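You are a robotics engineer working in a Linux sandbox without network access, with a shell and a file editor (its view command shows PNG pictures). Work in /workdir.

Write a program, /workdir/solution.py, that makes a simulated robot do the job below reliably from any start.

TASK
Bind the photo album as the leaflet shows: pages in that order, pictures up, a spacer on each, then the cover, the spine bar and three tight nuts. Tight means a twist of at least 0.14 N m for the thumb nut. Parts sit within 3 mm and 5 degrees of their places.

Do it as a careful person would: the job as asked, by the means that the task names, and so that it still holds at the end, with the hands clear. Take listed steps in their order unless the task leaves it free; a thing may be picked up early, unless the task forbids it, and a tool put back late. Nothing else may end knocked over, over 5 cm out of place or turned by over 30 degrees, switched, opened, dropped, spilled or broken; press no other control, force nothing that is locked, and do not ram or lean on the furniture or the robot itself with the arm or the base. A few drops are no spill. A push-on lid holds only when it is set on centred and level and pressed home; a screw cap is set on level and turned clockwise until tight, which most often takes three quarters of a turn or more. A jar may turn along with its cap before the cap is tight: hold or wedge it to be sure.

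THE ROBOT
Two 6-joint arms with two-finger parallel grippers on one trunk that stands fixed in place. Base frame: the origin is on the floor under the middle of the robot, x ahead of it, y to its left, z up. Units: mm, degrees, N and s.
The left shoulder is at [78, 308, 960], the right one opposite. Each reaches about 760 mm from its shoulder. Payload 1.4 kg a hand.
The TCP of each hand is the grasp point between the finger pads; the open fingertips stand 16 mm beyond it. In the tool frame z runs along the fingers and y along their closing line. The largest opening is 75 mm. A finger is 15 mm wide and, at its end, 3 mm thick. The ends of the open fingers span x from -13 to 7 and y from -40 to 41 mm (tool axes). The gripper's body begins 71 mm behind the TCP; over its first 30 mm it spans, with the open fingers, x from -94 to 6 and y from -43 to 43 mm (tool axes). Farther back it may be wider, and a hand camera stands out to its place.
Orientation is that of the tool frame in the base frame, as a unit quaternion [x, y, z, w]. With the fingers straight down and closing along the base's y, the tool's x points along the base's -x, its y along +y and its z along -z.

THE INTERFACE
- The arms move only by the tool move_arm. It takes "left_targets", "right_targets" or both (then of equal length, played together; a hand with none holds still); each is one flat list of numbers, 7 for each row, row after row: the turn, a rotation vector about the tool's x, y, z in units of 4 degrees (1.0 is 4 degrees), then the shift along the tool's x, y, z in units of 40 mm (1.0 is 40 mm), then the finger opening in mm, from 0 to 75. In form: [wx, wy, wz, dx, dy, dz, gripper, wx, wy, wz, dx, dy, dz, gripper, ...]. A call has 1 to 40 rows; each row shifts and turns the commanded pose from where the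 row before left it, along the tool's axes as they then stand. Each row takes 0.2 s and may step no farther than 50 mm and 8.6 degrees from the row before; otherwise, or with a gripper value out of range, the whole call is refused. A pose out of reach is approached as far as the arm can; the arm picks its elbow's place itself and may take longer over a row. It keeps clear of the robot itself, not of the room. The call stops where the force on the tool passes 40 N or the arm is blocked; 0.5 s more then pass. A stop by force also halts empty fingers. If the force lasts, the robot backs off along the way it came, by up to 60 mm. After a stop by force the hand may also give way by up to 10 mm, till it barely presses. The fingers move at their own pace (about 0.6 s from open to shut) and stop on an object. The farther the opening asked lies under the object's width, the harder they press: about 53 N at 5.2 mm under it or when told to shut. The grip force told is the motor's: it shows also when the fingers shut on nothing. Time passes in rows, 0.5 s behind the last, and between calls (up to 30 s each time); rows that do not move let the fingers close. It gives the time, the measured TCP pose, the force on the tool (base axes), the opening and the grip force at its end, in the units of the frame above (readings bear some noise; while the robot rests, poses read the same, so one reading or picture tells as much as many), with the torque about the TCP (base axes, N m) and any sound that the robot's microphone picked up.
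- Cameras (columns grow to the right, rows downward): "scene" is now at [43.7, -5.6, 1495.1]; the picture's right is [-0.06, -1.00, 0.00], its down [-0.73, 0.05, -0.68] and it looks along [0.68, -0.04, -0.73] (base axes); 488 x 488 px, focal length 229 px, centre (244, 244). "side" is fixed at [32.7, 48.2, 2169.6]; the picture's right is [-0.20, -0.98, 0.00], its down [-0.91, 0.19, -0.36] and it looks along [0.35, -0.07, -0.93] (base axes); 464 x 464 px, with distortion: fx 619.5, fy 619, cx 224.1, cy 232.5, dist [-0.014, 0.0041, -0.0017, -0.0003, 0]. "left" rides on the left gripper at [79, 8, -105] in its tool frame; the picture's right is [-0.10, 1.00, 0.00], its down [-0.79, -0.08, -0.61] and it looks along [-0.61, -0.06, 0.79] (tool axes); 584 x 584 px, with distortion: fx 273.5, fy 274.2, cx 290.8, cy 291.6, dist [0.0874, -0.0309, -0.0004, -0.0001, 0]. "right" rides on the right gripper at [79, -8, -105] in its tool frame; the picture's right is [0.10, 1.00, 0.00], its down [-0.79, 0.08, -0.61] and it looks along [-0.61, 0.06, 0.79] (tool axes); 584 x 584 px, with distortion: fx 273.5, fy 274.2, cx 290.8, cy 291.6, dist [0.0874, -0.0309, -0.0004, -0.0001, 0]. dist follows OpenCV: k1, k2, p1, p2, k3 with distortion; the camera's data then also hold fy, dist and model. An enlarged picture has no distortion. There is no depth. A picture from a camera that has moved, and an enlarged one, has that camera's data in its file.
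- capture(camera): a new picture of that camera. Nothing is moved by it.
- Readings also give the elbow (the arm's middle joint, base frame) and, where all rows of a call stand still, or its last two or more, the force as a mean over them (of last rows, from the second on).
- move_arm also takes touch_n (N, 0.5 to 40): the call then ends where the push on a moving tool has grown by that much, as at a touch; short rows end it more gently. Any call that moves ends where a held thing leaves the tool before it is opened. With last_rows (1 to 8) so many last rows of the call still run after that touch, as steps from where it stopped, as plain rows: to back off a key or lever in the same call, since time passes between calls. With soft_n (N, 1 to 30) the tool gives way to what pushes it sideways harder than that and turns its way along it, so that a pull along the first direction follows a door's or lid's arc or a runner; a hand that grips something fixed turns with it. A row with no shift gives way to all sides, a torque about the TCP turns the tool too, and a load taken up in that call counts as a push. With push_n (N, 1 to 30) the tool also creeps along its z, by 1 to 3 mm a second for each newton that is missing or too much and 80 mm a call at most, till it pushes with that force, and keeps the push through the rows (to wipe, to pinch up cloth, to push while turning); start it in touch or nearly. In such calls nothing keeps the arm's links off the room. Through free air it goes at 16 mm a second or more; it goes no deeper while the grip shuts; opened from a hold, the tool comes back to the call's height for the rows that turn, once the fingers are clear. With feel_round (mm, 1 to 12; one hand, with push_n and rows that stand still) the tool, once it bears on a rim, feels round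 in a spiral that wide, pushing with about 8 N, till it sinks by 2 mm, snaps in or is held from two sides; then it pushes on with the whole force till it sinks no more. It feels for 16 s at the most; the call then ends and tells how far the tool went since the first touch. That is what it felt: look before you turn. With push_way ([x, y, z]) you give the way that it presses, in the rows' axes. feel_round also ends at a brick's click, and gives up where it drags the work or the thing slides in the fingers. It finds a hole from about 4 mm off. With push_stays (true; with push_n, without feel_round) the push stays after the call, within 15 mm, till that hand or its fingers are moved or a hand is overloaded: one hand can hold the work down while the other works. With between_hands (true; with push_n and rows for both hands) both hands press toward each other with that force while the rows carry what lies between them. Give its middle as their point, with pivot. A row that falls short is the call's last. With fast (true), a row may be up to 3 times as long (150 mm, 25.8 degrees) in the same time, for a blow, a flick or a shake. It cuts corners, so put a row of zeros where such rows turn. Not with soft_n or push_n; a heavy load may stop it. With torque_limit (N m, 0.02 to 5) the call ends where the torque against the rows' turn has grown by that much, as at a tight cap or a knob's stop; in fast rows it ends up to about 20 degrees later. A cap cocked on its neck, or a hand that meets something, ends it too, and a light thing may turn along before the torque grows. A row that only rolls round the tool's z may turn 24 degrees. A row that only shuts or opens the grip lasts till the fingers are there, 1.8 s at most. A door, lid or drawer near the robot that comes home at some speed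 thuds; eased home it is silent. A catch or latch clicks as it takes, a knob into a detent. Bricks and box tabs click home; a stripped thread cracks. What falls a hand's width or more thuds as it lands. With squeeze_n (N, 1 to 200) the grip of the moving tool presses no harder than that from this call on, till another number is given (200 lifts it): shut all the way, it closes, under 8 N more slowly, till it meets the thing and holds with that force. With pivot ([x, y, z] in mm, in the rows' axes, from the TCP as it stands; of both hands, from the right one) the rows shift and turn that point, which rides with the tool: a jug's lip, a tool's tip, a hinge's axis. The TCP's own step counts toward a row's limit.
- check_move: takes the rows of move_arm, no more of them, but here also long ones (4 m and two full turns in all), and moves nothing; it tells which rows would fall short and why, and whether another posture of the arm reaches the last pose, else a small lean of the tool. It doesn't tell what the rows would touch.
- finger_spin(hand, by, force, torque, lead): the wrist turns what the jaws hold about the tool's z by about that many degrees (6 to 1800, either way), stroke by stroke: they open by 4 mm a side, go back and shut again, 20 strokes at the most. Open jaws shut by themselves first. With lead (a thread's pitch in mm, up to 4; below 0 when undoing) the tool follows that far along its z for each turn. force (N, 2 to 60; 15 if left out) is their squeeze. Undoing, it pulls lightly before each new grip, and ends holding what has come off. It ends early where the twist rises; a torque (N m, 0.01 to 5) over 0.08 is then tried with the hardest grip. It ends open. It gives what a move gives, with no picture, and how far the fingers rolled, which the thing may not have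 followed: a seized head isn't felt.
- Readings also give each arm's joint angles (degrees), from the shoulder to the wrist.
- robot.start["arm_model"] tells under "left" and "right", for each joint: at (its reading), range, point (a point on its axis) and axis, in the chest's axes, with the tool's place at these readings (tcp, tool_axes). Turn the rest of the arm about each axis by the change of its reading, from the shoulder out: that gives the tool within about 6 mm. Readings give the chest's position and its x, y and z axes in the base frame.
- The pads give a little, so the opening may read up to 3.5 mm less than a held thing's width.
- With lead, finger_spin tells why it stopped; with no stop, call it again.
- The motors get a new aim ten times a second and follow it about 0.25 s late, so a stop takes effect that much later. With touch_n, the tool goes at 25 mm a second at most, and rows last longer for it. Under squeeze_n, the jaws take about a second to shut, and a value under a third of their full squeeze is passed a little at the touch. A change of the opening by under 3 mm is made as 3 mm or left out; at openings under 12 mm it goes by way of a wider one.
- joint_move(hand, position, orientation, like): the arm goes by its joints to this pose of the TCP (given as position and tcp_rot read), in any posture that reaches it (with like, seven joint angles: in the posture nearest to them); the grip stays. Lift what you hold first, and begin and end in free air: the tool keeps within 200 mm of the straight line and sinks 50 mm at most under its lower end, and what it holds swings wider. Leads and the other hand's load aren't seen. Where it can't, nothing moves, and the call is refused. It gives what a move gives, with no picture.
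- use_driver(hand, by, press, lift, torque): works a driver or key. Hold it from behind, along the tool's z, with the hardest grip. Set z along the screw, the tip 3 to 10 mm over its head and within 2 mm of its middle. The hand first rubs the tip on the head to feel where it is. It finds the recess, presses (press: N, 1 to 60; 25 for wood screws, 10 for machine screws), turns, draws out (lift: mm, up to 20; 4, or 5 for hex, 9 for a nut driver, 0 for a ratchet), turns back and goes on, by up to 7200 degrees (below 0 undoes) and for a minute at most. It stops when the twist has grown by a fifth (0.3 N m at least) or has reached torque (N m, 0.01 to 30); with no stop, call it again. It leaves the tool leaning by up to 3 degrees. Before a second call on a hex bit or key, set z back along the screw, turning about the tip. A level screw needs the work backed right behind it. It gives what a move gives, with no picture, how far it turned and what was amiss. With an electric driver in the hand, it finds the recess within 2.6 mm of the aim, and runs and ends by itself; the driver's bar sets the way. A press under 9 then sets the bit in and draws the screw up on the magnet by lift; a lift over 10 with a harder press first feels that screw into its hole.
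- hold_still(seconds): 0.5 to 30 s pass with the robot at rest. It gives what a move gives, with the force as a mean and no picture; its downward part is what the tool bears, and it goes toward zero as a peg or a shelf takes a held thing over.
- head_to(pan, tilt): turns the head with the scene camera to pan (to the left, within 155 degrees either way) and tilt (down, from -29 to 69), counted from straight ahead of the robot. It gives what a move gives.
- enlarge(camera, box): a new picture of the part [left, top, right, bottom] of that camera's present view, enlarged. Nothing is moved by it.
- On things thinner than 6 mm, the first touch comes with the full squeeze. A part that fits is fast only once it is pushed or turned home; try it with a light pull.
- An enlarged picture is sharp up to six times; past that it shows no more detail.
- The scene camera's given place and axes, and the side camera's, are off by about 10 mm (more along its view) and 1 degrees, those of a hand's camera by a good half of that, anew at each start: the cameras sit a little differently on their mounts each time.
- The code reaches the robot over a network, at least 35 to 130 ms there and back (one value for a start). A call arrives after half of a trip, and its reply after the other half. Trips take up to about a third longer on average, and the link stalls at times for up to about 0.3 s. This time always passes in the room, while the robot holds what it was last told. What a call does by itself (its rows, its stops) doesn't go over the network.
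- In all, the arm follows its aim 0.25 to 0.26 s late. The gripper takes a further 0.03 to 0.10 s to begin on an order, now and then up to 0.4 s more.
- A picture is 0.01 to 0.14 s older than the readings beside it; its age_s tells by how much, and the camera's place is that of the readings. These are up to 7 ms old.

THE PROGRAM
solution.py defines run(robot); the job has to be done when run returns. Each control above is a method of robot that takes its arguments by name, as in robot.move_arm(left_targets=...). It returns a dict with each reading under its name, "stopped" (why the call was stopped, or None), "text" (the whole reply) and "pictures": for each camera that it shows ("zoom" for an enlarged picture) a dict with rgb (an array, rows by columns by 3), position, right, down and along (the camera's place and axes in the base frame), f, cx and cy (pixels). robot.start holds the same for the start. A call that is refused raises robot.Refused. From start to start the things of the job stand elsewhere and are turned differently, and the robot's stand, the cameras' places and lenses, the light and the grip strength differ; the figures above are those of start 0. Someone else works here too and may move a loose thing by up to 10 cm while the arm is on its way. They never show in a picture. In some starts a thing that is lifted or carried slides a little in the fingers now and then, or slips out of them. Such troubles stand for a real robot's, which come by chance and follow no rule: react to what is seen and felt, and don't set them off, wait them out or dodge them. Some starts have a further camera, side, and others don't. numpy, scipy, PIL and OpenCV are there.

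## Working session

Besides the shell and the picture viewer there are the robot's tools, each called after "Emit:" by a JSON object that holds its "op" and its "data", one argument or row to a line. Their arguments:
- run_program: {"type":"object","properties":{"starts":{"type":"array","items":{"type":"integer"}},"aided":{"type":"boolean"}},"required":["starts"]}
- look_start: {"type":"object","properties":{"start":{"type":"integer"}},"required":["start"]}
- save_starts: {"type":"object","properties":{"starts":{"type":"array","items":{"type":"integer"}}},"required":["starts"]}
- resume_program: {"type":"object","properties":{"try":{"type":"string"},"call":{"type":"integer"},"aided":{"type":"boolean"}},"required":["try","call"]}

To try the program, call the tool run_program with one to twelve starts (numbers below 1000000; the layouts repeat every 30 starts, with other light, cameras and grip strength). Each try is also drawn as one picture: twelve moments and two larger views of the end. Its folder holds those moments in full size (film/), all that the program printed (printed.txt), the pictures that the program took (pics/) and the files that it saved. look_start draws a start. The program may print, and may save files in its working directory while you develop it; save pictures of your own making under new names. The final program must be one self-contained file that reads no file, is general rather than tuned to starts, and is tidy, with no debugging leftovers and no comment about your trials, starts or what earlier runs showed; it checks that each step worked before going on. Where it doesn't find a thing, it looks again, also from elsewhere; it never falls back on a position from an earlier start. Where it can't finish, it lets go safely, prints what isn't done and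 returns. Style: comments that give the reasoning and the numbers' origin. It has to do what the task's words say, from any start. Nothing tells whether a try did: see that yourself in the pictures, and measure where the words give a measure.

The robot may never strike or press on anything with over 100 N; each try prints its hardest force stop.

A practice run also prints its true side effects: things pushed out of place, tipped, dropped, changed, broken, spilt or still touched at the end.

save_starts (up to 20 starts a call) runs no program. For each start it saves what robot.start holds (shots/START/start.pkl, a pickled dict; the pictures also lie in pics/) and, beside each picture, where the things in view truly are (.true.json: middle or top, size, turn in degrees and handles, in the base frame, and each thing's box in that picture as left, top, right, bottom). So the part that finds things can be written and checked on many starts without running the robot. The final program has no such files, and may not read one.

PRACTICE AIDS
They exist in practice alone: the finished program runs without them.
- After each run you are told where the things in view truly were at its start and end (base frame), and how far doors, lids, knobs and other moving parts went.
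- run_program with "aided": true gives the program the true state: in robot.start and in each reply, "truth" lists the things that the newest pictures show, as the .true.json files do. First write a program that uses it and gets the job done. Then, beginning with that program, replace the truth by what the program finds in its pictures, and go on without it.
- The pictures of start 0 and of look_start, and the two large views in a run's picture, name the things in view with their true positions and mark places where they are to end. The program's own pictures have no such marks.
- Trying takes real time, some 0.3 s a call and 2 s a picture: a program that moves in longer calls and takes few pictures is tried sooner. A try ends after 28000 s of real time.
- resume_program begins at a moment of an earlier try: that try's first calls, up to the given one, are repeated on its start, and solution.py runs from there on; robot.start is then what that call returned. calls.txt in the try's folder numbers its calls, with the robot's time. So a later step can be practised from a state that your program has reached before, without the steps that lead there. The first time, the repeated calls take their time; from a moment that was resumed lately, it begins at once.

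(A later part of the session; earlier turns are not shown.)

View /workdir/v/m.png

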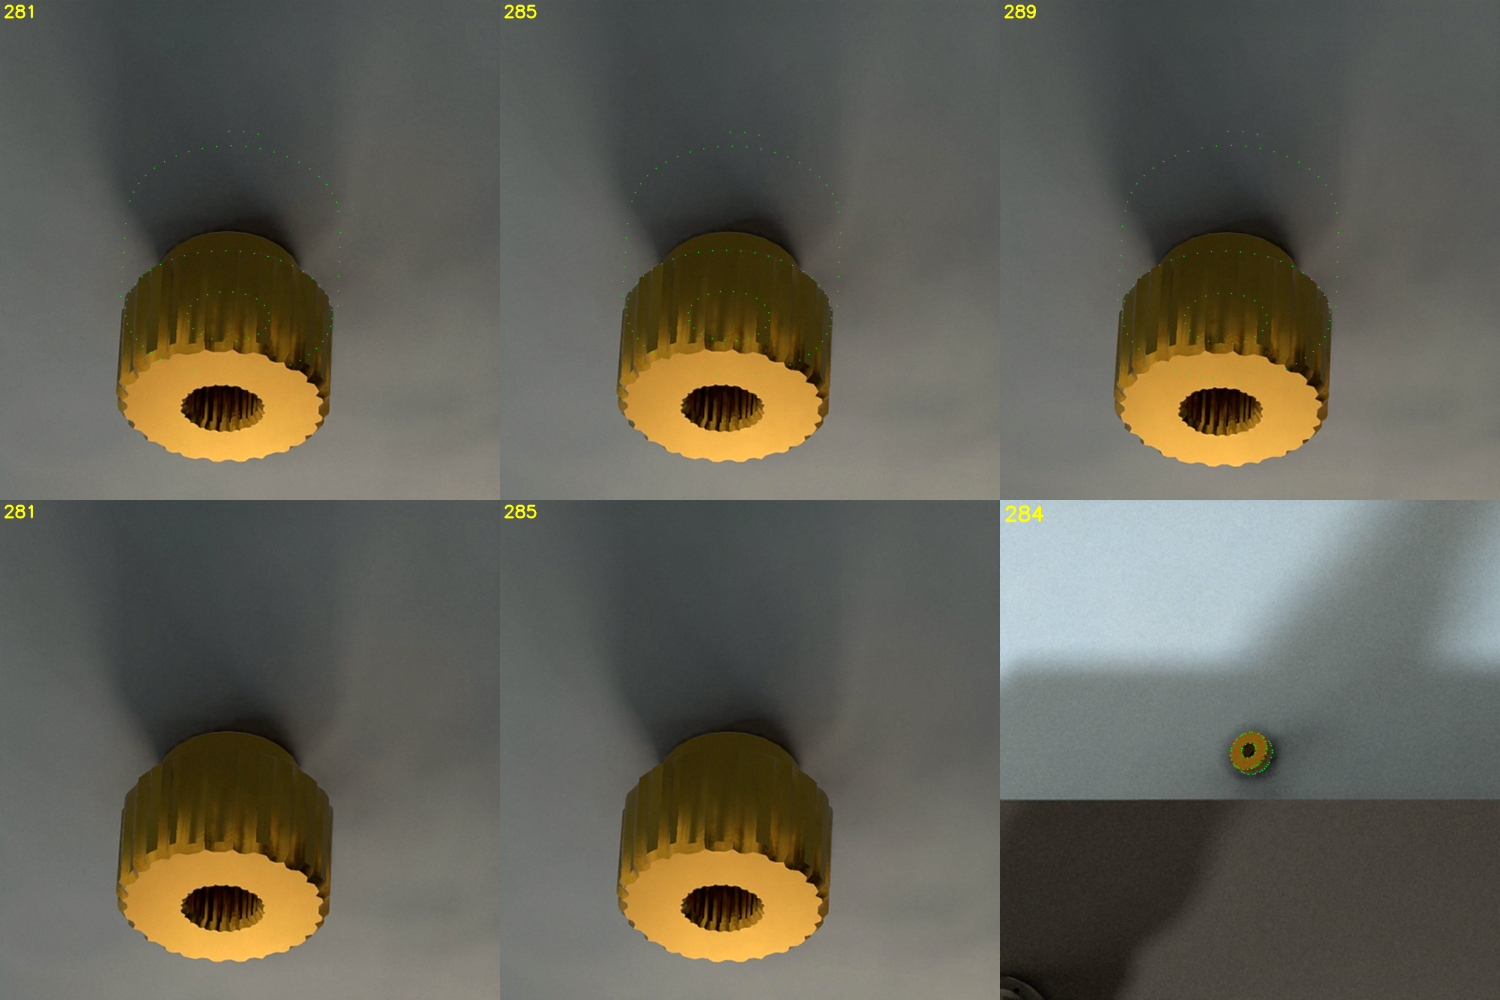

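```bash
cd /workdir; cat src/c_vision.py; cat src/g_survey.py
```

```text
# ---------------------------------------------------------------- pictures

class View:
    """One picture with its lens and the pose T that its camera is believed to have."""

    def __init__(self, picture, T):
        self.rgb = picture['rgb']
        self.f = np.array([picture['f'], picture.get('fy', picture['f'])], float)
        # The given centre counts from the picture's corner, arrays count from the first pixel's middle.
        self.c = np.array([picture['cx'], picture['cy']], float) - 0.5
        self.dist = np.asarray(picture.get('dist', np.zeros(5)), float)
        self.size = self.rgb.shape[0]
        self.T = T
        self.screens, self.balls = [], np.zeros((0, 4))      # the things and arms that may be in the way
        # On a logarithmic scale an edge is as strong in the shade as in the light.
        self.log = np.log(cv2.GaussianBlur(self.rgb.astype(np.float32), (0, 0), 0.7) + 12)

    @property
    def eye(self):
        return self.T[:3, 3]

    def bend(self, u):
        a, b = u[..., 0], u[..., 1]
        k1, k2, p1, p2, _ = self.dist
        r2 = np.minimum(a * a + b * b, 2.5)
        k = 1 + k1 * r2 + k2 * r2 * r2
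        return np.stack([a * k + 2 * p1 * a * b + p2 * (r2 + 2 * a * a),
                         b * k + p1 * (r2 + 2 * b * b) + 2 * p2 * a * b], -1)

    def px(self, X):
        x = apply(inv(self.T), X)
        return self.bend(x[..., :2] / np.maximum(x[..., 2:], 1e-3)) * self.f + self.c

    def shows(self, pixel, margin=0):
        return ((pixel >= margin) & (pixel <= self.size - 1 - margin)).all(-1)


def sample(image, pixel):
    """Bilinear values of an image at an array of pixel positions."""
    flat = np.clip(pixel, -9, 9999).astype(np.float32).reshape(-1, 2)
    rows = np.resize(flat, (-(-len(flat) // 1024), 1024, 2))
    values = cv2.remap(image, rows, None, cv2.INTER_LINEAR, borderMode=cv2.BORDER_REPLICATE)
    return values.reshape(-1, *image.shape[2:])[:len(flat)].reshape(*pixel.shape[:-1], *image.shape[2:])


class Shape:
    """A thing as the edges that a camera can see of it, and as boxes that hide what is behind."""

    def __init__(self):
        self.boxes, self.rods, self.rows = [], [], np.zeros((0, 12))

    def line(self, a, b, n1, n2=(0, 0, 0), step=2.0):
        """An edge between faces with the normals n1 and n2, or a line drawn on the face n1."""
        a, b = np.asarray(a, float), np.asarray(b, float)
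        n = max(int(np.linalg.norm(b - a) / step), 1)
        points = a + np.outer((np.arange(n) + 0.5) / n, b - a)
        rest = np.r_[unit(b - a), n1, n2]
        self.rows = np.vstack([self.rows, np.c_[points, np.tile(rest, (n, 1))]])
        return self

    def ring(self, x, y, z, radius, n=16, lower=False):
        """A circle on a level face, or the lower rim of a cylinder, of which only the near half shows."""
        a = np.arange(n) * 2 * np.pi / n
        out = np.c_[np.cos(a), np.sin(a), np.zeros(n)]
        face = out if lower else np.tile([0, 0, 1.0], (n, 1))
        self.rows = np.vstack([self.rows, np.c_[(x, y, z) + radius * out, np.cross([0, 0, 1], out), face, 0 * out]])
        return self

    def box(self, *spans, edges=True):
        spans = np.array(spans, float)
        self.boxes.append(spans)
        for k, i, j in itertools.product(range(3 * edges), (0, 1), (0, 1)):
            a, b = (k + 1) % 3, (k + 2) % 3
            ends = np.zeros((2, 3))
            ends[:, k], ends[:, a], ends[:, b] = spans[k], spans[a, i], spans[b, j]
            self.line(*ends, np.eye(3)[a] * (2 * i - 1), np.eye(3)[b] * (2 * j - 1))
        return self

    def rod(self, x, y, low, high, radius):
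        self.rods.append((x, y, low, high, radius))
        return self

    @functools.cache
    def skin(self):
        """Points along the edges of the boxes, at most 20 mm apart."""
        points = []
        for spans in self.boxes:
            grid = np.array(list(itertools.product(*(np.linspace(a, b, int((b - a) / 20) + 2) for a, b in spans))))
            points.append(grid[(grid[..., None] == spans).any(2).sum(1) > 1])
        return np.vstack(points)

    def edges(self, T, eye):
        """Points and directions of the edges that face an eye, with the thing at pose T."""
        eye = apply(inv(T), eye)
        P, D, N1, N2 = np.split(self.rows, 4, axis=1)
        sight = unit(eye - P)
        # An edge between two visible faces of one colour is too faint to be of use.
        facing = ((sight * N1).sum(1) > 0.02) != ((sight * N2).sum(1) > 0.02)
        P, D = [P[facing]], [D[facing]]
        for x, y, low, high, radius in self.rods:
            side = radius * unit([eye[1] - y, x - eye[0], 0])
            axis = np.array([[x, y, z] for z in np.arange(low + 0.75, high, 1.5)])
            P += [axis + side, axis - side]
            D += [np.tile([0, 0, 1.0], (2 * len(axis), 1))]
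        return apply(T, np.vstack(P)), np.vstack(D) @ T[:3, :3].T


def hidden(points, eye, things, balls):
    """Which points lie behind a box of one of the things (shape, pose) or a ball (x, y, z, radius)."""
    behind = np.zeros(len(points), bool)
    for shape, T in things:
        P = apply(inv(T), points)
        D = apply(inv(T), eye) - P + 1e-9
        for spans in shape.boxes:
            # The boxes are shrunk a little, so that they don't hide their own edges.
            t0, t1 = (spans[:, 0] + 0.3 - P) / D, (spans[:, 1] - 0.3 - P) / D
            near, far = np.minimum(t0, t1).max(1), np.maximum(t0, t1).min(1)
            behind |= (near < far) & (far > 0) & (near < 1)
    centres = balls[:, :3] - eye
    depth = unit(points - eye) @ centres.T
    pierced = (centres ** 2).sum(1) - depth ** 2 < balls[:, 3] ** 2
    between = (depth > 30) & (depth < np.linalg.norm(points - eye, axis=1)[:, None])
    return behind | (pierced & between).any(1)


def outline(view, things):
    """The edge points and directions of the things that a view should show."""
    P, D = map(np.vstack, zip(*(shape.edges(T, view.eye) for shape, T in things)))
    keep = view.shows(view.px(P), 4) & ((P - view.eye) @ view.T[:3, 2] > 20)
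    P, D = P[keep], D[keep]
    # One point to a cell of 4 pixels, or far and crowded edges would outvote the near ones.
    keep = np.unique(view.px(P) // 4 @ (1, 1000), return_index=True)[1]
    P, D = P[keep], D[keep]
    keep = ~hidden(P, view.eye, [*things, *view.screens], view.balls)
    return P[keep], D[keep]


def probe(view, P, D, centre, spread):
    """Looks for edges along the normals of the predicted ones, as far as the pose is uncertain.

    Gives, for each point, how it moves along its normal with the six numbers of a motion about
    `centre`, and the offsets and weights of the edges found. The unit is the error to be expected
    of one edge point: 0.6 pixels for the picture and 0.15 mm for the model."""
    u = view.px(P)
    along = unit(view.px(P + 0.1 * D) - u + 1e-9)
    normal = along[:, ::-1] * (1, -1)
    J = np.stack([((view.px(apply(motion(0.05 * e, centre), P)) - u) * normal).sum(1) / 0.05 for e in np.eye(6)], 1)
    reach = int(np.clip(2.5 * np.percentile(np.linalg.norm(J @ spread, axis=1), 75) + 3, 4, 70))
    step = 0.5 if reach <= 10 else 1.0
    at = np.arange(-reach - 1, reach + 1.01, step)
    grid = u[:, None] + at[:, None] * normal[:, None]
    profile = sum(sample(view.log, grid + k * along[:, None]) for k in (-1.5, 0, 1.5)) / 3
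    slope = np.linalg.norm(np.gradient(profile, step, axis=1), axis=2) * view.shows(grid, 1)
    a, b, c = slope[:, :-2], slope[:, 1:-1], slope[:, 2:]
    peak = np.where((b > a) & (b >= c) & (a > 0) & (c > 0), b, 0)
    where = at[1:-1] + step * 0.5 * (a - c) / np.minimum(a - 2 * b + c, -1e-9)
    best = np.argsort(-peak, axis=1)[:, :8]
    # Grain gives slopes of about 0.02 a pixel, a clear edge 0.1 and more.
    peak = np.maximum(np.take_along_axis(peak, best, 1) - 0.025, 0)
    where = np.take_along_axis(where, best, 1) * (peak > 0)
    error = np.hypot(0.6, 0.15 * view.f[0] / np.linalg.norm(P - view.eye, axis=1))[:, None]
    return J / error, where / error, peak / (peak + 0.05)


def settle(J, where, weight, x, pull, widths):
    """Draws the motion x to the edges near it, with a kernel that narrows; pull(x) is the prior."""
    for width in widths:
        near = weight * np.exp(-0.5 * ((where - (J @ x)[:, None]) / width) ** 2)
        share = near * weight
        share /= share.sum(1, keepdims=True) + 1e-9
        trust = near.max(1)
        # Neighbouring points err together: about eight of them count as one measurement.
        H = (J.T * trust) @ J / (8 * width ** 2)
        x = np.linalg.solve(H + pull[0], (J.T * trust) @ (share * where).sum(1) / (8 * width ** 2) + pull[0] @ pull[1])
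    return x, trust, H


class Fit(NamedTuple):
    move: np.ndarray      # the rigid motion that brings the things onto their edges
    quality: float        # the share of the predicted edge points that were found, 0 to 1
    qualities: list       # the same for each view
    spread: np.ndarray    # the covariance of the motion's six numbers


def doubt(degrees, mm, frame=np.eye(4)):
    """The covariance of a pose that is right within about so many degrees and millimetres, in a frame's axes."""
    root = np.kron(np.eye(2), frame[:3, :3]) * np.r_[np.broadcast_to(degrees, 3), np.broadcast_to(mm, 3)]
    return root @ root.T


def align(views, things, centre, spread, rounds=1, guess=np.zeros(6)):
    """Moves things as one rigid body onto the edges in the views, from a guess on; spread is the doubt about centre."""
    prior, root = np.linalg.inv(spread), np.linalg.cholesky(spread)
    random = np.random.default_rng(0)
    centre = np.asarray(centre, float)
    move = motion(guess, centre)
    for scale in [0.6 ** k for k in range(rounds)] + [0.15, 0]:
        moved, middle = [(shape, move @ T) for shape, T in things], apply(move, centre)
        outlines = [outline(view, moved) for view in views]
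        if sum(len(P) for P, _ in outlines) < 12:
            return Fit(move, 0.0, [0.0] * len(views), spread)
        probes = [probe(view, P, D, middle, scale * root) for view, (P, D) in zip(views, outlines) if len(P)]
        J, where, weight = map(np.vstack, zip(*probes))
        pull = prior, offset(move @ shift(*centre), shift(*centre))
        width = max(scale * np.median(np.linalg.norm(J @ root, axis=1)) / 4, 1.5)
        starts = [np.zeros(6)]
        if scale > 0.15:
            # Repeated edges make false minima: try many motions and follow up the best of them.
            trials = random.normal(size=(4000, 6)) @ root.T * scale
            some = random.permutation(len(J))[:300]
            grid = np.arange(-40, 41) * width / 2
            table = (weight[some, :, None] * np.exp(-0.5 * ((where[some, :, None] - grid) / width) ** 2)).max(1)
            cell = np.clip(np.rint(trials @ J[some].T * 2 / width).astype(int) + 40, 0, 80)
            starts += list(trials[np.argsort(-table[np.arange(len(some)), cell].sum(1))[:20]])
        widths = np.r_[np.geomspace(width, 1.0, 10), 1.0, 1.0]
        x, trust, H = max((settle(J, where, weight, x, pull, widths) for x in starts),
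                          key=lambda r: r[1].sum() - 2 * (r[0] - pull[1]) @ prior @ (r[0] - pull[1]))
        move = motion(x, middle) @ move
    parts = np.split(trust, np.cumsum([len(P) for P, _ in outlines])[:-1])
    return Fit(move, trust.mean(), [p.sum() / max(len(p), 12) for p in parts], np.linalg.inv(H + prior))


def carry(views, move):
    """Corrects the pose of a camera's views; the arms, which are seen from it, go along."""
    for view in views:
        view.T = move @ view.T
        view.balls = np.c_[apply(move, view.balls[:, :3]), view.balls[:, 3]]


def level(z, low, high, pitch):
    """A grid of points on the level z; rows run along x and columns along y."""
    x, y = (np.arange(a, b, pitch) for a, b in zip(low, high))
    return np.stack([*np.meshgrid(x, y, indexing='ij'), np.full((len(x), len(y)), z)], -1)


def redraw(views, X):
    """The views as one map of a grid of points, and which of these they show."""
    image, inside = np.zeros(X.shape, np.float32), np.zeros(X.shape[:2], bool)
    for view in views:
        u = view.px(X)
        shown = view.shows(u) & ((X - view.eye) @ view.T[:3, 2] > 20)
        image[shown] = sample(view.log, u)[shown]
        inside |= shown
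    return image, inside


def search(views, shape, z, low, high, headings, pitch=2.0):
    """Where a flat pattern of lines along x and y best fits the level z: (score, pose), best first."""
    image, inside = redraw(views, level(z, low, high, pitch))
    image = cv2.GaussianBlur(image, (0, 0), 1.0)
    inside = cv2.erode(inside.astype(np.uint8), np.ones((7, 7), np.uint8))
    slopes = np.stack(np.gradient(image, axis=(0, 1)), -1) * inside[..., None, None]
    half = int(np.linalg.norm(shape.rows[:, :2], axis=1).max() / pitch) + 1
    scores = np.zeros((len(headings), *inside.shape), np.float32)
    for score, angle in zip(scores, headings):
        R = rot((0, 0, angle))[:2, :2].astype(np.float32)
        strength = np.linalg.norm(slopes @ R, axis=2)
        for k in (0, 1):
            edge = np.maximum(strength[..., k] - strength[..., 1 - k], 0)
            cells = np.rint(shape.rows[abs(shape.rows[:, 3 + k]) < 0.1, :2] @ R.T / pitch).astype(int) + half
            kernel = np.zeros((2 * half + 1,) * 2, np.float32)
            np.add.at(kernel, tuple(cells.T), 1 / len(shape.rows))
            score += cv2.filter2D(edge / (edge + 0.06), -1, kernel, borderType=cv2.BORDER_CONSTANT)
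    best = scores.max(0)
    peaks = np.argwhere((best == ndimage.maximum_filter(best, 5)) & (best > 0.6 * best.max()))
    found = [(best[i, j], shift(low[0] + i * pitch, low[1] + j * pitch, z) @ turn(z=headings[scores[:, i, j].argmax()]))
             for i, j in peaks]
    return sorted(found, key=lambda item: -item[0])


# ---------------------------------------------------------------- the survey

def find_jig(bench, pan, tilt):
    """Turns the head and founds the world's frame on the jig; tells whether it was found."""
    bench.robot.head_to(pan=pan, tilt=tilt)
    camera, claimed = bench.cameras['scene'], camera_pose(bench.robot.capture(camera='scene')['pictures']['scene'])
    tiles = [camera.view(claimed, (410, y, 750), 270) for y in (-360, 40, 440)]
    pattern = flat_pattern(((-130, 11.5), (-85.5, 85.5)), ((-137, 20.6), (-94.6, 94.6)))
    # The jig's top is sought on several levels round that of a work table, 780 mm over the floor.
    found = [search(tiles, pattern, z, (250, -350), (750, 350), np.arange(-20, 21, 2.0))[0] for z in range(740, 821, 20)]
    head = inv(max(found, key=lambda item: item[0])[1]) @ claimed
    view = camera.view(head, JIG.skin())
    fit = align([view], [(JIG, np.eye(4))], (-60, 0, 0), doubt(1.2, (12, 6, 15)), rounds=2)
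    log('jig', [round(float(f[0]), 2) for f in found], round(fit.quality, 2))  # dev
    if fit.quality < 0.55:
        return False
    bench.head = inv(fit.move) @ head
    # The robot stands level as the jig does; only the camera's claimed place and heading are used.
    base = pose(p=bench.head[:3, 3]) @ turn(z=heading(bench.head @ inv(claimed))) @ pose(p=-claimed[:3, 3])
    for arm in bench.arms:
        arm.base = base
    bench.fixtures = {name: Part(name, shape, T) for name, shape, T in (
        ('jig', JIG, np.eye(4)), ('room', ROOM, np.eye(4)), ('trunk', TRUNK, base))}
    return True


def table_views(bench):
    """The whole table in enlarged tiles; where they overlap, the later ones count."""
    return [bench.look(points=apply(bench.left.base, (410, y, 750)), margin=270) for y in (-720, 760, -360, 40, 440)]


def tint(view, points):
    """The mean colour of a view at these points, on a logarithmic scale."""
    return np.median(sample(view.log, view.px(points)), axis=0)


def strip_poses(tiles, levels, low, high, headings):
    """The poses of the upper faces of all that looks like a strip on these levels, the most like one first."""
    def pierced(T):      # the gaps between the strips have their outline too, but no holes
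        view = max(tiles, key=lambda view: -abs(view.px(T[:3, 3]) - view.size / 2).max())
        holes = apply(T, POSTS)
        return np.linalg.norm(tint(view, holes) - tint(view, np.vstack([holes + d * T[:3, 1] for d in (-8, 8)])))

    pattern, poses = flat_pattern(((-11, 11), (-85, 85))), []
    found = [item for z in levels for item in search(tiles, pattern, z, low, high, headings)[:30]]
    for _, T in sorted(found, key=lambda item: -item[0] * min(pierced(item[1]), 0.5)):
        if all(gap(T, other)[0] > 30 for other in poses):
            poses.append(T)
    return poses


def find_strips(bench, tiles):
    """The six spacers and the spine bar on their rails, or None."""
    poses = strip_poses(tiles, [RAILS + 3], (-300, 100), (150, 650), np.arange(-120, -59, 2.0))[:7]
    strips = [Part('spacer', SPACER, T @ shift(z=-3)) for T in sorted(poses, key=lambda T: T[1, 3])]
    view = bench.look(points=np.vstack([strip.skin for strip in strips]))
    # Brass is far poorer in blue than the spacers' card.
    bar = max(strips, key=lambda strip: tint(view, apply(strip.T, POSTS / 2 + (5, 0, 3))) @ (1, 0, -1))
    bar.name, bar.shape = 'spine bar', BAR
    if len(strips) < 7 or min(bench.locate([view], [strip], doubt((0.1, 0.1, 1), (2, 2, 0.2))) for strip in strips) < 0.4:
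        return None
    middle = np.mean([strip.middle for strip in strips], 0)
    bench.fixtures['rails'] = Part('rails', STRIP_RACK, shift(*middle[:2]) @ turn(z=heading(bar.T) + 90))
    return strips


def find_sheets(bench, tiles):
    """The seven sheets that stand in their rack, each with the colour of its upper edge, or None."""
    slots = [shift(y=k * SLOT_PITCH) for k in range(-3, 4)]
    comb = flat_pattern(*[((-85, 85), (slot[1, 3] - 2.5, slot[1, 3] + 2.5)) for slot in slots])
    found = search(tiles, comb, PAGE_TOPS, (-300, -600), (150, -100), np.arange(-30, 31, 2.0))
    view = bench.look(points=apply(found[0][1], PAGE_RACK.skin() * (1, 1.3, 1) + (0, 0, 50)), margin=40)
    # The comb fits nearly as well one slot aside, but then one of its sheets is not there.
    racks = []
    for _, T in found[:3]:
        bench.parts = [Part('page', PAGE, T @ slot @ STANDING) for slot in slots]
        bench.locate([view], bench.parts, doubt((0.3, 0.3, 1), (3, 3, 0.5)))
        qualities = [bench.locate([view], [sheet], doubt((1, 0.1, 0.3), (1, 1, 0.2))) for sheet in bench.parts]
        racks.append((min(qualities), T, bench.parts))
    quality, rack, sheets = max(racks, key=lambda item: item[0])
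    if quality < 0.35:
        return None
    bench.fixtures['rack'] = Part('rack', PAGE_RACK, rack)
    for sheet in sheets:
        sheet.colour = tint(view, apply(sheet.T, np.linspace((-126, -80, 5), (-126, 80, 5), 40)))
    cover = min(sheets, key=lambda sheet: sheet.colour.mean())
    cover.name, cover.shape = 'cover', COVER
    log([(s.name, s.colour) for s in sheets])  # dev
    dump('rack', view, [s.thing for s in sheets])  # dev
    return sheets


def find_nuts(bench, tiles):
    """All that looks like a nut on the table, the most like one first."""
    X = level(TABLE + 10, (-334, -640), (150, 640), 2.0)
    image, shown = redraw(tiles, X)
    shown &= ~ndimage.binary_dilation([hidden(row, tiles[0].eye, tiles[0].screens, tiles[0].balls) for row in X])
    # In green less blue, wood lies 0.5 over the table and brass, even in the shade, 0.7 to 1.5.
    yellow = image @ (0, 1, -1)
    brass = np.clip((yellow - np.median(yellow[shown])) / 0.4 - 1, 0, 1) * shown
    score = ndimage.gaussian_filter(brass, 2.5) - 2 * ndimage.gaussian_filter(brass, 10)
    peaks = np.argwhere((score == ndimage.maximum_filter(score, 9)) & (score > 0.15))
    log('nuts', [(X[tuple(p)][:2], round(score[tuple(p)], 2)) for p in sorted(peaks, key=lambda p: -score[tuple(p)])])  # dev
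    return [Part('nut', NUT, shift(*X[i, j, :2], TABLE)) for i, j in sorted(peaks, key=lambda p: -score[tuple(p)])]


def read_leaflet(bench, pages):
    """The pages in the order of the leaflet's steps, or None."""
    def on_panels(*points):
        return PANELS[:, None] + np.c_[points, np.zeros(len(points))]

    drawn, blank = on_panels((25, 40), (50, 48), (75, 38), (50, 22)), on_panels((5, 55), (8, 10), (95, 10), (96, 60))
    view = bench.look(points=[(x, y, z) for x, z in ((40, TABLE), (380, 230)) for y in (-380, 380)], margin=0)
    light = cv2.GaussianBlur(view.log.mean(2), (0, 0), 1.5)
    # The leaflet stands where each of its twelve drawings is darker than the paper round it.
    places = np.array(list(itertools.product(range(30, 300, 6), range(-250, 251, 6), [TABLE + 2])))
    found = []
    for angle in range(-30, 31, 2):
        dark, bright = (sample(light, view.px(apply(turn(z=angle) @ PROPPED, points) + places[:, None, None]))
                        for points in (drawn, blank))
        score = np.tanh(3 * (bright.min(2) - dark.mean(2))).mean(1)
        found.append((score.max(), shift(*places[score.argmax()]) @ turn(z=angle) @ PROPPED))
    score, T = max(found, key=lambda item: item[0])
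    leaflet = bench.fixtures['leaflet'] = Part('leaflet', LEAFLET, T)
    view = bench.look(points=apply(T, LEAFLET.skin()))
    if score < 0.5 or bench.locate([view], [leaflet], doubt((0.2, 0.5, 1.5), (4, 4, 0.5)), rounds=2) < 0.4:
        return None
    # Steps 2 to 7 each add a page, whose colour shows left and right of its photo.
    rims = on_panels(*np.linspace((17.5, 38), (25, 49.5), 8), *np.linspace((75, 33), (82, 44), 8))
    printed = [tint(view, apply(leaflet.T, rims[k])) - tint(view, apply(leaflet.T, blank[k])) for k in range(1, 7)]

    def hues(colours):      # free of brightness and of the light's own colour
        colours = np.array(colours) - np.mean(colours, axis=0)
        colours -= colours.mean(1, keepdims=True)
        return colours / colours.std()

    misfit = cdist(hues(printed), hues([page.colour for page in pages]))
    steps, order = linear_sum_assignment(misfit ** 2)
    log('leaflet', round(score, 2), leaflet.T[:3, 3], round(heading(leaflet.T)) + 90, order, misfit[steps, order], np.sort(misfit, 1)[:, 1])  # dev
    return [pages[k] for k in order] if misfit[steps, order].max() < 1 else None


def clear_view(bench):
    """Parks each arm as far aside as the room allows, and gives the views of the table."""
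    for arm in bench.arms:
        clearance = bench.surroundings(arm)
        arm.parked = max((aside(swing) for swing in range(45, 19, -5)), key=lambda q: min(clearance(q, 75), 45))
        bench.park(arm)
    return table_views(bench)


def survey(bench):
    """Finds the jig and the parts, and gives these in the order in which they go on the posts."""
    for arm in bench.arms:
        arm.follow([arm.parked])
    for pan, tilt in ((0, 55), (12, 48), (-12, 60)):
        bench.parts = []
        tiles = find_jig(bench, pan, tilt) and clear_view(bench)
        strips = tiles and find_strips(bench, tiles)
        sheets = strips and find_sheets(bench, tiles)
        pages = sheets and read_leaflet(bench, [sheet for sheet in sheets if sheet.shape is PAGE])
        if pages:
            bench.parts = strips + sheets
            spacers = [strip for strip in strips if strip.shape is SPACER]
            last = [part for shape in (COVER, BAR) for part in bench.parts if part.shape is shape]
            return [*itertools.chain(*zip(pages, spacers)), *last]
    raise Trouble('the jig, the parts or the leaflet cannot be made out')


def seat_camera(bench, arm):
    """Measures by the outline of its own fingers how the camera sits on the hand; tells whether it could."""
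    view = bench.look(arm, apply(arm.hand, (0, 0, -10)), margin=55)
    view.T, view.screens, view.balls = arm.mount, [], view.balls[:0]
    fit = align([view], [(finger_shape(arm.opening), np.eye(4))], arm.mount[:3, 3], doubt(0.6, 6), rounds=2)
    log('mount', arm.side, round(fit.quality, 2), offset(arm.mount, inv(fit.move) @ arm.mount))  # dev
    dump('fingers', view, [(finger_shape(arm.opening), fit.move)])  # dev
    if fit.quality > 0.5:
        arm.mount = inv(fit.move) @ arm.mount
    return fit.quality > 0.5


def calibrate(bench, arm):
    """Begins to learn the arm's errors, by looking at the jig from three sides."""
    high = [(35, 30, (-140, 70, 190)), (30, 35, (-110, 70, 200)), (35, 10, (-140, 10, 180))]
    low = [(35, 60, (-60, 110, 130)), (40, 25, (-150, 40, 110)), (40, 40, (-130, 90, 120))]
    seated, fixes = False, 0
    while fixes < 3:
        # Before its first fix the hand may be 40 mm off: it stays high, and the picture is not enlarged.
        viewpoints = low if fixes else high
        if not viewpoints:
            raise Trouble(f'the {arm.side} camera does not make out its fingers and the jig')
        lean, swing, (x, y, z) = viewpoints.pop(0)
        q = arm.posture(shift(x, y * arm.sign, z) @ turn(z=-swing * arm.sign) @ leaning(lean))
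        if arm.margin(q) > 2:
            bench.travel(arm, q)
            seated = seated or seat_camera(bench, arm)
            if seated and (fixes or bench.fix(arm, bench.look(arm), trust=0.15, guesses=20)):
                fixes += bench.fix(arm, bench.look(arm, JIG.skin(), margin=20))
    bench.park(arm)


def spot_nuts(bench, views, arm=None):
    """Adds to the parts what looks like a nut in these views and still does so when it is enlarged."""
    for nut in find_nuts(bench, views)[:6]:
        known = [part for part in bench.parts if part.shape is NUT]
        if len(known) < 3 and all(gap(nut.T, other.T)[0] > 18 for other in known):
            view = bench.look(arm, nut.middle, margin=30)
            if bench.locate([view], [nut], doubt(0.01, (3, 3, 0.1)), rounds=2) > 0.35:
                bench.parts.append(nut)
    return sum(part.shape is NUT for part in bench.parts)


def seek_nuts(bench):
    """Finds the loose nuts anew; the hands look where the head cannot: under the album, behind it and behind the racks."""
    bench.parts = [part for part in bench.parts if part not in bench.loose_nuts]
    found = spot_nuts(bench, table_views(bench))
    for arm, lean, swing, at in ((bench.left, 35, -20, (-165, 20, 25)), (bench.right, 35, 20, (-165, -20, 25)),
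                                 (bench.left, 45, -60, (20, 110, 110)), (bench.left, 0, 0, (-200, 450, 170)),
                                 (bench.right, 0, 0, (-200, -450, 200))):
        hand = shift(*at) @ turn(z=swing) @ leaning(lean)
        if found < 3 and arm.margin(arm.posture(hand)) > 0:
            bench.travel(arm, hand)
            view = bench.look(arm)
            bench.fix(arm, view)
            found = spot_nuts(bench, [view], arm)
            if found < 3:      # the head now sees what the parked arm hid
                found = spot_nuts(bench, table_views(bench))
            bench.park(arm)
    log('NUTS', [part.T[:3, 3] for part in bench.parts if part.shape is NUT])  # dev
    if found < 3:
        raise Trouble(f'only {found} of the three nuts can be found')


def seek_part(bench, part):
    """Finds a part anew: a sheet in its slot, a strip anywhere on the rails, on the table or aslant between them."""
    poses = [part.home]
    if part.shape in STRIPS:
        others = np.vstack([apply(other.T, POSTS)[:, :2] for other in bench.parts if other.shape in STRIPS and other is not part])
        found = strip_poses(table_views(bench), [(RAILS + TABLE) / 2 + part.thickness], (-334, -600), (200, 650), np.arange(-180, 0, 2.0))
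        poses = [T @ shift(z=-part.thickness) for T in found if cdist(apply(T, POSTS)[:, :2], others).min(1).max() > 22][:6]
    fits = [(0.0, part.home)]
    for T in poses:
        view = bench.look(points=apply(T, part.shape.skin()), margin=40)
        for slant in (0, -7, 7) if part.shape in STRIPS else (0,):
            part.T = T @ turn(x=slant)
            fits.append((bench.locate([view], [part], doubt((3, 3, 2), (4, 6, 4), T), rounds=3), part.T))
    quality, part.T = max(fits, key=lambda fit: fit[0])
    if quality < 0.55:
        part.T = part.home
        raise Trouble(f'the {part.name} cannot be found where a hand could take it')
```

```bash
cd /workdir; cat src/e_arm.py; cat off.py t3.py
```

```text
# ---------------------------------------------------------------- the arms

class Trouble(Exception):
    """A step that could not be done."""


JOINTS = [0, 1, 3, 4, 5, 6]      # the third of the seven readings belongs to no joint


PLATE_EDGE = 155, 850            # x and z of the upper front edge of the plate that bears the arms
AMPLE = 8.0                      # an ease (see Arm.ease) that leaves nothing to be wished for


def aside(swing):
    """Joint angles that hold a hand high, and swung outward by an angle."""
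    return np.array([-swing, 5.0, 105, 78, 90, -swing])


def leaning(angle):
    """The hand pointing down, and by an angle ahead along x, with its fingers closing along y."""
    return turn(y=-angle) @ axes(-UP, Y_AXIS)


class Chain:
    """The nominal kinematics of one arm, in the base frame."""

    def __init__(self, model, chest):
        self.at = np.array(model['at'])[JOINTS]
        self.low, self.high = np.array(model['range'], float)[JOINTS].T
        self.low[2] = 20      # the elbow is straight at 14 degrees and must not come near it
        self.points = apply(chest, np.array(model['point'])[JOINTS])
        self.axes = unit(np.array(model['axis'])[JOINTS]) @ chest[:3, :3].T
        self.tool = chest @ pose(Rotation.from_matrix(np.transpose(model['tool_axes'])).as_matrix(), model['tcp'])

    def links(self, q):
        """The tool's pose, and a point and the axis of each joint."""
        R, p, points, directions = np.eye(3), np.zeros(3), [], []
        for step, point, axis in zip(rot(self.axes * (q - self.at)[:, None]), self.points, self.axes):
            points.append(R @ point + p)
            directions.append(R @ axis)
            R = R @ step
            p = points[-1] - R @ point
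        return pose(R, p) @ self.tool, np.array(points), np.array(directions)

    def solve(self, T, q):
        """Joint angles near q that give the pose T, whatever their limits; None if there are none."""
        scale = np.array([3.0, 3, 3, 1, 1, 1])
        for _ in range(40):
            tool, points, directions = self.links(q)
            error = offset(tool, T) * scale
            if abs(error).max() < 0.02:
                return q
            J = twists(directions, points, tool[:3, 3]) * scale[:, None]
            step = np.linalg.solve(J.T @ J + 0.01 * np.eye(6), J.T @ error)
            q = q + step * min(1, 20 / abs(step).max())
        return None


def twists(directions, points, at):
    """How a pose at a place turns and shifts for one degree about each of these axes (columns)."""
    return np.vstack([directions.T, np.radians(np.cross(directions, at - points)).T])


def finger_shape(opening):
    """The outline of the fingers as their own camera sees it, in the tool frame."""
    shape = Shape()
    for s in (-1, 1):
        for a, b, normal in (((5.0, 3.7, 11.6), (5.8, 7.3, -11.9), X_AXIS),
                             ((8.2, 6.7, -16.3), (9.6, 17.2, -43.5), X_AXIS),
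                             ((6.7, 0.5, 13.2), (6.6, 2.5, 13.3), X_AXIS),
                             ((4.2, 0.25, 16.2), (-2.9, 0.2, 16.1), -s * Y_AXIS),
                             ((-9.2, -0.2, 13.2), (-51.7, 2.3, -35.5), -s * Y_AXIS)):
            shape.line(*((np.add(end, (0, opening / 2, 0)) * (1, s, 1)) for end in (a, b)), normal, step=0.7)
    return shape


@functools.lru_cache
def hand_balls(opening):
    """The hand as balls (x, y, z, radius) in the tool frame."""
    balls = []
    # Each finger is a wedge: at the depth z it reaches from x = far to 7 and is 2 r thick.
    for z, far, r in ((14, -7, 2), (10, -11, 2.2), (5, -16, 2.6), (0, -20, 3), (-6, -26, 3.5), (-13, -33, 4),
                      (-21, -42, 5.5), (-31, -55, 7.5), (-44, -80, 11), (-60, -94, 16)):
        for x in np.linspace(far + r, 7 - r, int((7 - far) / (1.6 * r)) + 1):
            balls += [(x, s * (opening / 2 + r), z, r) for s in (-1, 1)]
    balls += [(x, y, -84, 20) for x in np.linspace(-76, -12, 4) for y in np.linspace(-27, 27, 3)]      # the body
    balls += [(-44, 0, z, 36) for z in (-120, -145, -170)]                                            # its motor
    balls += [(x, 0, -125, 12) for x in range(0, 80, 18)] + [(86, 0, -114, 24)]                       # the camera
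    return np.array(balls)


class Arm:
    """One arm, moved in the world's frame by a model of where its hand truly is.

    The readings are the motors'; the hand lies some millimetres and degrees from them. The model
    has 28 numbers, which a Kalman filter learns from what the hand's camera sees: the pose of the
    arm's base (6), the joints' zeros (6), their sag under the hand's weight (3), the play of the
    first joint (1), the camera's seat (6), and a rest (6) that is forgotten as the hand travels."""

    BASE, ZEROS, SAG, PLAY, SEAT, REST = slice(0, 6), slice(6, 12), slice(12, 15), 15, slice(16, 22), slice(22, 28)
    # Means and spreads as found by fitting the model to several arms; the fourth joint errs most.
    MEAN = np.r_[np.zeros(6), 0, 0.5, 0, 2.0, 0, 0, 0, 0.5, 0.5, 0.12, np.zeros(12)]
    SPREAD = np.r_[1, 1, 1.2, 15, 12, 10, 0.7, 1, 1, 2.2, 1.7, 1, 0.3, 0.4, 0.4, 0.04,
                   0.4, 0.4, 0.4, 1, 1, 1, 0.15, 0.15, 0.15, 0.7, 0.7, 0.7]
    # How far (degrees) each joint stays behind its aim by friction; the first one's play is included.
    SLACK = np.array([0.25, 0.25, 0.3, 0.3, 0.2, 0.15])

    def __init__(self, robot, side):
        start = robot.start
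        self.robot, self.side, self.sign = robot, side, 1 if side == 'left' else -1
        self.chain = Chain(start['arm_model'][side], pose(np.transpose(start['chest axes']), start['chest position']))
        self.base = np.eye(4)
        self.state, self.spread = self.MEAN.copy(), np.diag(self.SPREAD ** 2)
        self.sense, self.trim, self.lag = np.zeros(6), np.zeros(6), 0.0
        self.grip, self.held = 75.0, None
        self.q = np.array(start[side + '_joint angles'])[JOINTS]
        self.read(start)
        self.aim, self.goal, self.parked = self.reading, self.q, aside(np.clip(-self.q[0], 20, 45))
        self.mount = inv(self.reading) @ camera_pose(start['pictures'][side])

    # ---- the model

    def read(self, reply):
        self.reply = reply
        self.reading = pose(Rotation.from_quat(reply[self.side + '_tcp_rot']).as_matrix(), reply[self.side + '_position'])
        self.opening = reply[self.side + '_opening']
        self.force = np.array(reply[self.side + '_contact_force'])
        self.torque = np.array(reply[self.side + '_torque'])
        angles = np.array(reply[self.side + '_joint angles'])[JOINTS]
        # The TCP's position is read more finely than the angles of the three large joints.
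        tool, points, directions = self.chain.links(angles)
        J = twists(directions, points, tool[:3, 3]) / np.array([0.1, 0.1, 0.1, 0.2, 0.2, 0.2])[:, None]
        error = offset(tool, self.reading) / np.array([0.1, 0.1, 0.1, 0.2, 0.2, 0.2])
        self.arrive(angles + np.linalg.solve(J.T @ J + np.eye(6) / 0.06 ** 2, J.T @ error))

    def arrive(self, q):
        """Takes note that the motors have come to the angles q."""
        self.lag = np.clip(self.lag + (q[0] - self.q[0]) / max(self.state[self.PLAY], 0.03), -1, 1)
        keep = np.ones(28)
        keep[self.REST] = np.exp(-abs(q - self.q).max() / 12)
        self.state = self.state * keep
        self.spread = self.spread * np.outer(keep, keep) + np.diag((1 - keep ** 2) * self.SPREAD ** 2)
        self.q = q
        self.carry_load()

    def carry_load(self):
        if self.held:
            self.held.T = self.hand @ self.held.in_hand

    def loads(self, q):
        """The lever (100 mm) of the hand's weight about the second, fourth and fifth joint, as columns."""
        tool, points, directions = self.chain.links(q)
        lever = -np.cross(directions, apply(tool, (-25, 0, -85)) - points)[:, 2] / 100
        return np.diag(lever - (0, 4, 0, 0, 0, 0))[:, [1, 3, 4]]

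    def bends(self, q):
        return self.state[self.ZEROS] + self.loads(q) @ self.state[self.SAG]

    def mounted(self):
        """The pose of the nominal arm's base in the world, and that of the hand on its tool."""
        seat = self.state[self.SEAT]
        return self.base @ motion(self.state[self.BASE], self.chain.points[0]), pose(rot(seat[:3]), seat[3:])

    def links(self, q):
        base, seat = self.mounted()
        tool, points, directions = self.chain.links(q + self.bends(q))
        hand = base @ tool @ seat
        return motion(self.state[self.REST], hand[:3, 3]) @ hand, apply(base, points), directions @ base[:3, :3].T

    @property
    def angles(self):
        """The joint angles now, with the first joint's play taken out."""
        return self.q - np.eye(6)[0] * self.lag * self.state[self.PLAY]

    @property
    def hand(self):
        return self.links(self.angles)[0]

    def solve(self, T, seed=None):
        """The joint angles that bring the hand to the world pose T, or None."""
        seed = self.goal if seed is None else np.asarray(seed, float)
        base, seat = self.mounted()
        q = self.chain.solve(inv(base) @ inv(motion(self.state[self.REST], T[:3, 3])) @ T @ inv(seat), seed)
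        return None if q is None else q - self.bends(q - self.bends(q))

    def posture(self, T):
        """The joint angles for a world pose that keep farthest from the joints' limits."""
        seeds = [0, 50, 80, 20, 90, 0], [50, 60, 110, -60, 140, 90], [50, 60, 110, -60, 40, -90]
        return max((self.solve(T, seed) for seed in (self.goal, *seeds)), key=self.margin)

    def margin(self, q):
        """How far the arm is from the nearest of its limits, in degrees or in steps of 2 mm."""
        if q is None:
            return -99.0
        # The robot keeps its wrist, the hand's motor and the camera this far off its base plate.
        tool, points, _ = self.chain.links(q)
        places = np.vstack([points[3], apply(tool, [(-44, 0, -167), (86, 0, -114), (-94, 0, -75)])])
        room = np.linalg.norm(np.maximum(places[:, ::2] - PLATE_EDGE, 0), axis=1) - (63, 48, 36, 42)
        return min(*(q - self.chain.low), *(self.chain.high - q), *(room / 2))

    def ease(self, q):
        """The margin, in which a stretched elbow counts too: under 50 degrees the hand's height is unsteady."""
        return -99.0 if q is None else min(self.margin(q), (q[2] - self.chain.low[2]) / 4)

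    def sensitivity(self):
        """How the hand's pose changes with each number of the model."""
        hand, points, directions = self.links(self.angles)
        at, R, B = hand[:3, 3], hand[:3, :3], self.base[:3, :3]
        J = twists(directions, points, at)
        return np.hstack([twists(B.T, points[:1], at), np.vstack([0 * B, B]), J, J @ self.loads(self.q),
                          -self.lag * J[:, :1], np.kron(np.eye(2), R), np.eye(6)])

    def doubt(self):
        J = self.sensitivity()
        return J @ self.spread @ J.T + doubt(0.05, 0.2)

    def learn(self, hand, spread):
        """Takes in that the hand was seen at this pose, with this doubt left."""
        before = self.doubt()
        gain = self.spread @ self.sensitivity().T @ np.linalg.inv(before)
        for _ in range(3):
            self.state = self.state + gain @ offset(self.hand, hand)
        after = np.linalg.inv(np.linalg.inv(before) + np.linalg.inv(spread + doubt(0.03, 0.1)))
        self.spread = self.spread - gain @ (before - after) @ gain.T
        self.carry_load()

    def balls(self, q=None, opening=None, seen_by_own=False):
        """The hand and the arm as balls in the world; the hand's camera doesn't hide its own view."""
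        hand, points, directions = self.links(self.angles if q is None else q)
        own = hand_balls(round(self.opening if opening is None else opening))
        own = own[own[:, 0] < 10] if seen_by_own else own
        arm = np.vstack([np.linspace(points[1], points[2], 5), np.linspace(points[2], points[3], 7),
                         points[4], points[4] + 0.7 * (points[4] - apply(hand, (-44, 0, -167)))])
        return np.vstack([np.c_[apply(hand, own[:, :3]), own[:, 3]], np.c_[arm, np.full(len(arm), 44.0)]])

    # ---- moving

    def follow(self, path, grip=None, **options):
        """Moves through a list of joint angles; tells whether a limit on the torque ended the move.

        Each aim lies ahead of its goal by the joint's slack, on the side toward which it moves."""
        self.grip = self.grip if grip is None else float(grip)
        aims, last = [self.aim], self.goal
        for q in path:
            self.sense = np.clip(self.sense + (q - last) / 0.1, -1, 1)
            self.trim = self.trim * np.exp(-abs(q - last).max() / 25)
            lead = self.trim + self.sense * self.SLACK
            n, longest = 0, 1.0
            while longest >= 1:      # rows of at most 30 mm and 8 degrees
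                n = int(n * longest) + 1
                poses = [self.chain.links(last + (q - last) * (i + 1) / n + lead)[0] for i in range(n)]
                longest = max(max(np.divide(gap(a, b), (30, 8))) for a, b in zip(aims[-1:] + poses, poses))
            aims += poses
            last = q
        self.goal = last
        for k in range(1, len(aims), 40):
            steps = [inv(a) @ b for a, b in zip(aims[k - 1:k + 39], aims[k:k + 40])]
            rows = [float(v) for D in steps for v in (*rotvec(D[:3, :3]) / 4, *D[:3, 3] / 40, self.grip)]
            reply = self.robot.move_arm(**{self.side + '_targets': rows}, **options)
            if len(path) > 1 and not reply['stopped']:
                self.arrive(path[-2])
            self.read(reply)
            self.aim = aims[-1]
            if reply['stopped']:
                log('STOPPED', self.side, reply['stopped'], self.force, self.opening)  # dev
                self.aim, self.goal = self.reading, self.angles
                self.sense, self.trim = np.zeros(6), np.zeros(6)
                self.refresh()
                if 'torque' not in reply['stopped']:
                    raise Trouble(f'the {self.side} arm was stopped')
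                return True
        self.check_load()
        return False

    def trace(self, poses, seed=None):
        """The joint angles along a list of world poses, or None where the arm cannot follow them."""
        path = [self.goal if seed is None else seed]
        for T in poses:
            path.append(self.solve(T, path[-1]))
            if self.margin(path[-1]) < 0:
                return None
        return path[1:]

    def line(self, *corners, step=15.0, spin=5.0, **options):
        """Moves the hand along straight lines through these poses, at most `step` mm and `spin` degrees a row."""
        poses = []
        for A, B in itertools.pairwise([self.links(self.goal)[0], *corners]):
            n = int(max(np.divide(gap(A, B), (step, spin)))) + 1
            poses += [blend(A, B, (i + 1) / n) for i in range(n)]
        path = self.trace(poses)
        if path is None:
            raise Trouble(f'the {self.side} arm cannot reach far enough')
        return self.follow(path, **options)

    def rebase(self):
        """Lets the next move count from where the arm has come to, not from where it was sent."""
        self.trim = np.clip(self.trim + self.goal - self.angles, -1.2, 1.2)
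        self.goal = self.angles

    def home_in(self, T, points=((0, 0, 0),), within=0.8, tries=5):
        """Corrects the hand by its readings until these points of it are that near their places."""
        for _ in range(tries):
            if np.linalg.norm(apply(self.hand, points) - apply(T, points), axis=1).max() < within:
                break
            self.rebase()
            self.line(T)

    def refresh(self):
        """Reads the arm anew: it creeps a little after each move."""
        self.read(self.robot.hold_still(seconds=0.5))
        self.check_load()

    # ---- holding

    def grips(self, part):
        """Whether the fingers have stopped at the part's width; the pads give by up to 3.5 mm."""
        return -3.5 < self.opening - part.width < 1.2

    def check_load(self):
        if self.held and self.opening < self.held.width - 3.5:
            part, self.held = self.held, None
            raise Trouble(f'the {part.name} has slipped from the {self.side} hand')

    def take(self, part):
        self.held, part.in_hand = part, inv(self.hand) @ part.T

    def shut(self, squeeze):
        self.follow([self.goal], grip=0, squeeze_n=squeeze)

    def open(self, opening):
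        self.held = None
        self.follow([self.goal], grip=min(opening, 75))


def camera_pose(picture):
    R = np.transpose([picture['right'], picture['down'], picture['along']])
    return pose(Rotation.from_matrix(R).as_matrix(), picture['position'])


import json, sys, pickle, itertools, time, numpy as np, cv2
from scipy.spatial.transform import Rotation
from scipy.optimize import least_squares
from scipy import ndimage
from typing import NamedTuple
from PIL import Image, ImageDraw
import os
log=print
def dump(*a,**k): pass
for _f in sorted(os.listdir('/workdir/src')):
    if _f[1]=='_' and _f[0] in 'abcdefghij': exec(compile(open('/workdir/src/'+_f).read(),_f,'exec'))
np.set_printoptions(precision=2, suppress=True, linewidth=200)
TABLE_TOP=ROOM
def campose(p): return pose(Rotation.from_matrix(np.c_[p['right'], p['down'], p['along']]).as_matrix(), p['position'])
def load(f,W=np.eye(4)):
    p=json.load(open(f+'.json')); p['rgb']=np.array(Image.open(f+'.png').convert('RGB')); return View(p,W@campose(p))
def recview(d,W=np.eye(4)):
    return View(dict(rgb=d['rgb'],f=d['f'],fy=d['fy'],cx=d['c'][0],cy=d['c'][1],dist=d['dist']),W@d['T'])
def draw(view,things,s=2,box=None,col=(0,255,0),gain=1.):
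    im=cv2.resize(np.clip(view.rgb*gain,0,255).astype(np.uint8),None,fx=s,fy=s,interpolation=cv2.INTER_CUBIC)
    if things:
        P,D=outline(view,things)
        for u in (view.px(P)+.5)*s-.5: cv2.circle(im,(int(round(u[0]*16)),int(round(u[1]*16))),12,col,-1,cv2.LINE_AA,4)
    if box: im=im[box[1]*s:box[3]*s,box[0]*s:box[2]*s]
    return im
def save(name,ims,cols=None,size=None):
    if not isinstance(ims,list): ims=[ims]
    if size: ims=[cv2.resize(i,None,fx=size/max(i.shape[:2]),fy=size/max(i.shape[:2]),interpolation=cv2.INTER_AREA) for i in ims]
    cols=cols or len(ims); h=max(i.shape[0] for i in ims); w=max(i.shape[1] for i in ims)
    W=np.zeros((h*-(-len(ims)//cols),w*cols,3),np.uint8)
    for k,i in enumerate(ims):
        if i.ndim==2: i=np.dstack([i]*3)
        W[k//cols*h:k//cols*h+i.shape[0],k%cols*w:k%cols*w+i.shape[1]]=i
    Image.fromarray(W).save('/workdir/v/'+name+'.png')
_s=open('/workdir/src/dev.py').read()
import io,base64,glob
exec(_s[_s.index('class Proxy'):_s.index('def checkpoint')])
def run_dir(r): return sorted(glob.glob('/workdir/runs/%s*'%r))[0]
def dview(r,n):
    d=thaw(open(run_dir(r)+'/d%03d.pkl'%n,'rb').read())
    v=View(dict(rgb=cv2.imdecode(d['rgb'],1),f=d['f'][0],fy=d['f'][1],cx=d['c'][0]+.5,cy=d['c'][1]+.5,dist=d['dist']),d['T']); v.balls=d['balls']; v.screens=[s for s in d['screens'] if all(s[0] is not t[0] or gap(s[1],t[1])[0]>12 for t in d['things'])]
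    return v,d['things']
def state(r,tag): return thaw(open(run_dir(r)+'/cp_%s.pkl'%tag,'rb').read())[2]
def culprit(bench,arm,q,but=()):
    B=arm.balls(q,27); out=[]
    for p in (*bench.fixtures.values(),*bench.parts):
        if p is arm.held or p in but: continue
        for sp in p.shape.boxes:
            P=apply(inv(p.T),B[:,:3]); o=np.maximum(sp[:,0]-P,P-sp[:,1]); d=np.linalg.norm(np.maximum(o,0),axis=1)+np.minimum(o.max(1),0)-B[:,3]
            out.append((round(d.min(),1),p.name,int(d.argmin())-len(B),B[d.argmin()].round()))
    return sorted(out,key=lambda t:t[0])[:3]
exec(open('/workdir/off.py').read())
def loadb(r,tag='p0'):
    bench,order=state(r,tag); return bench
```

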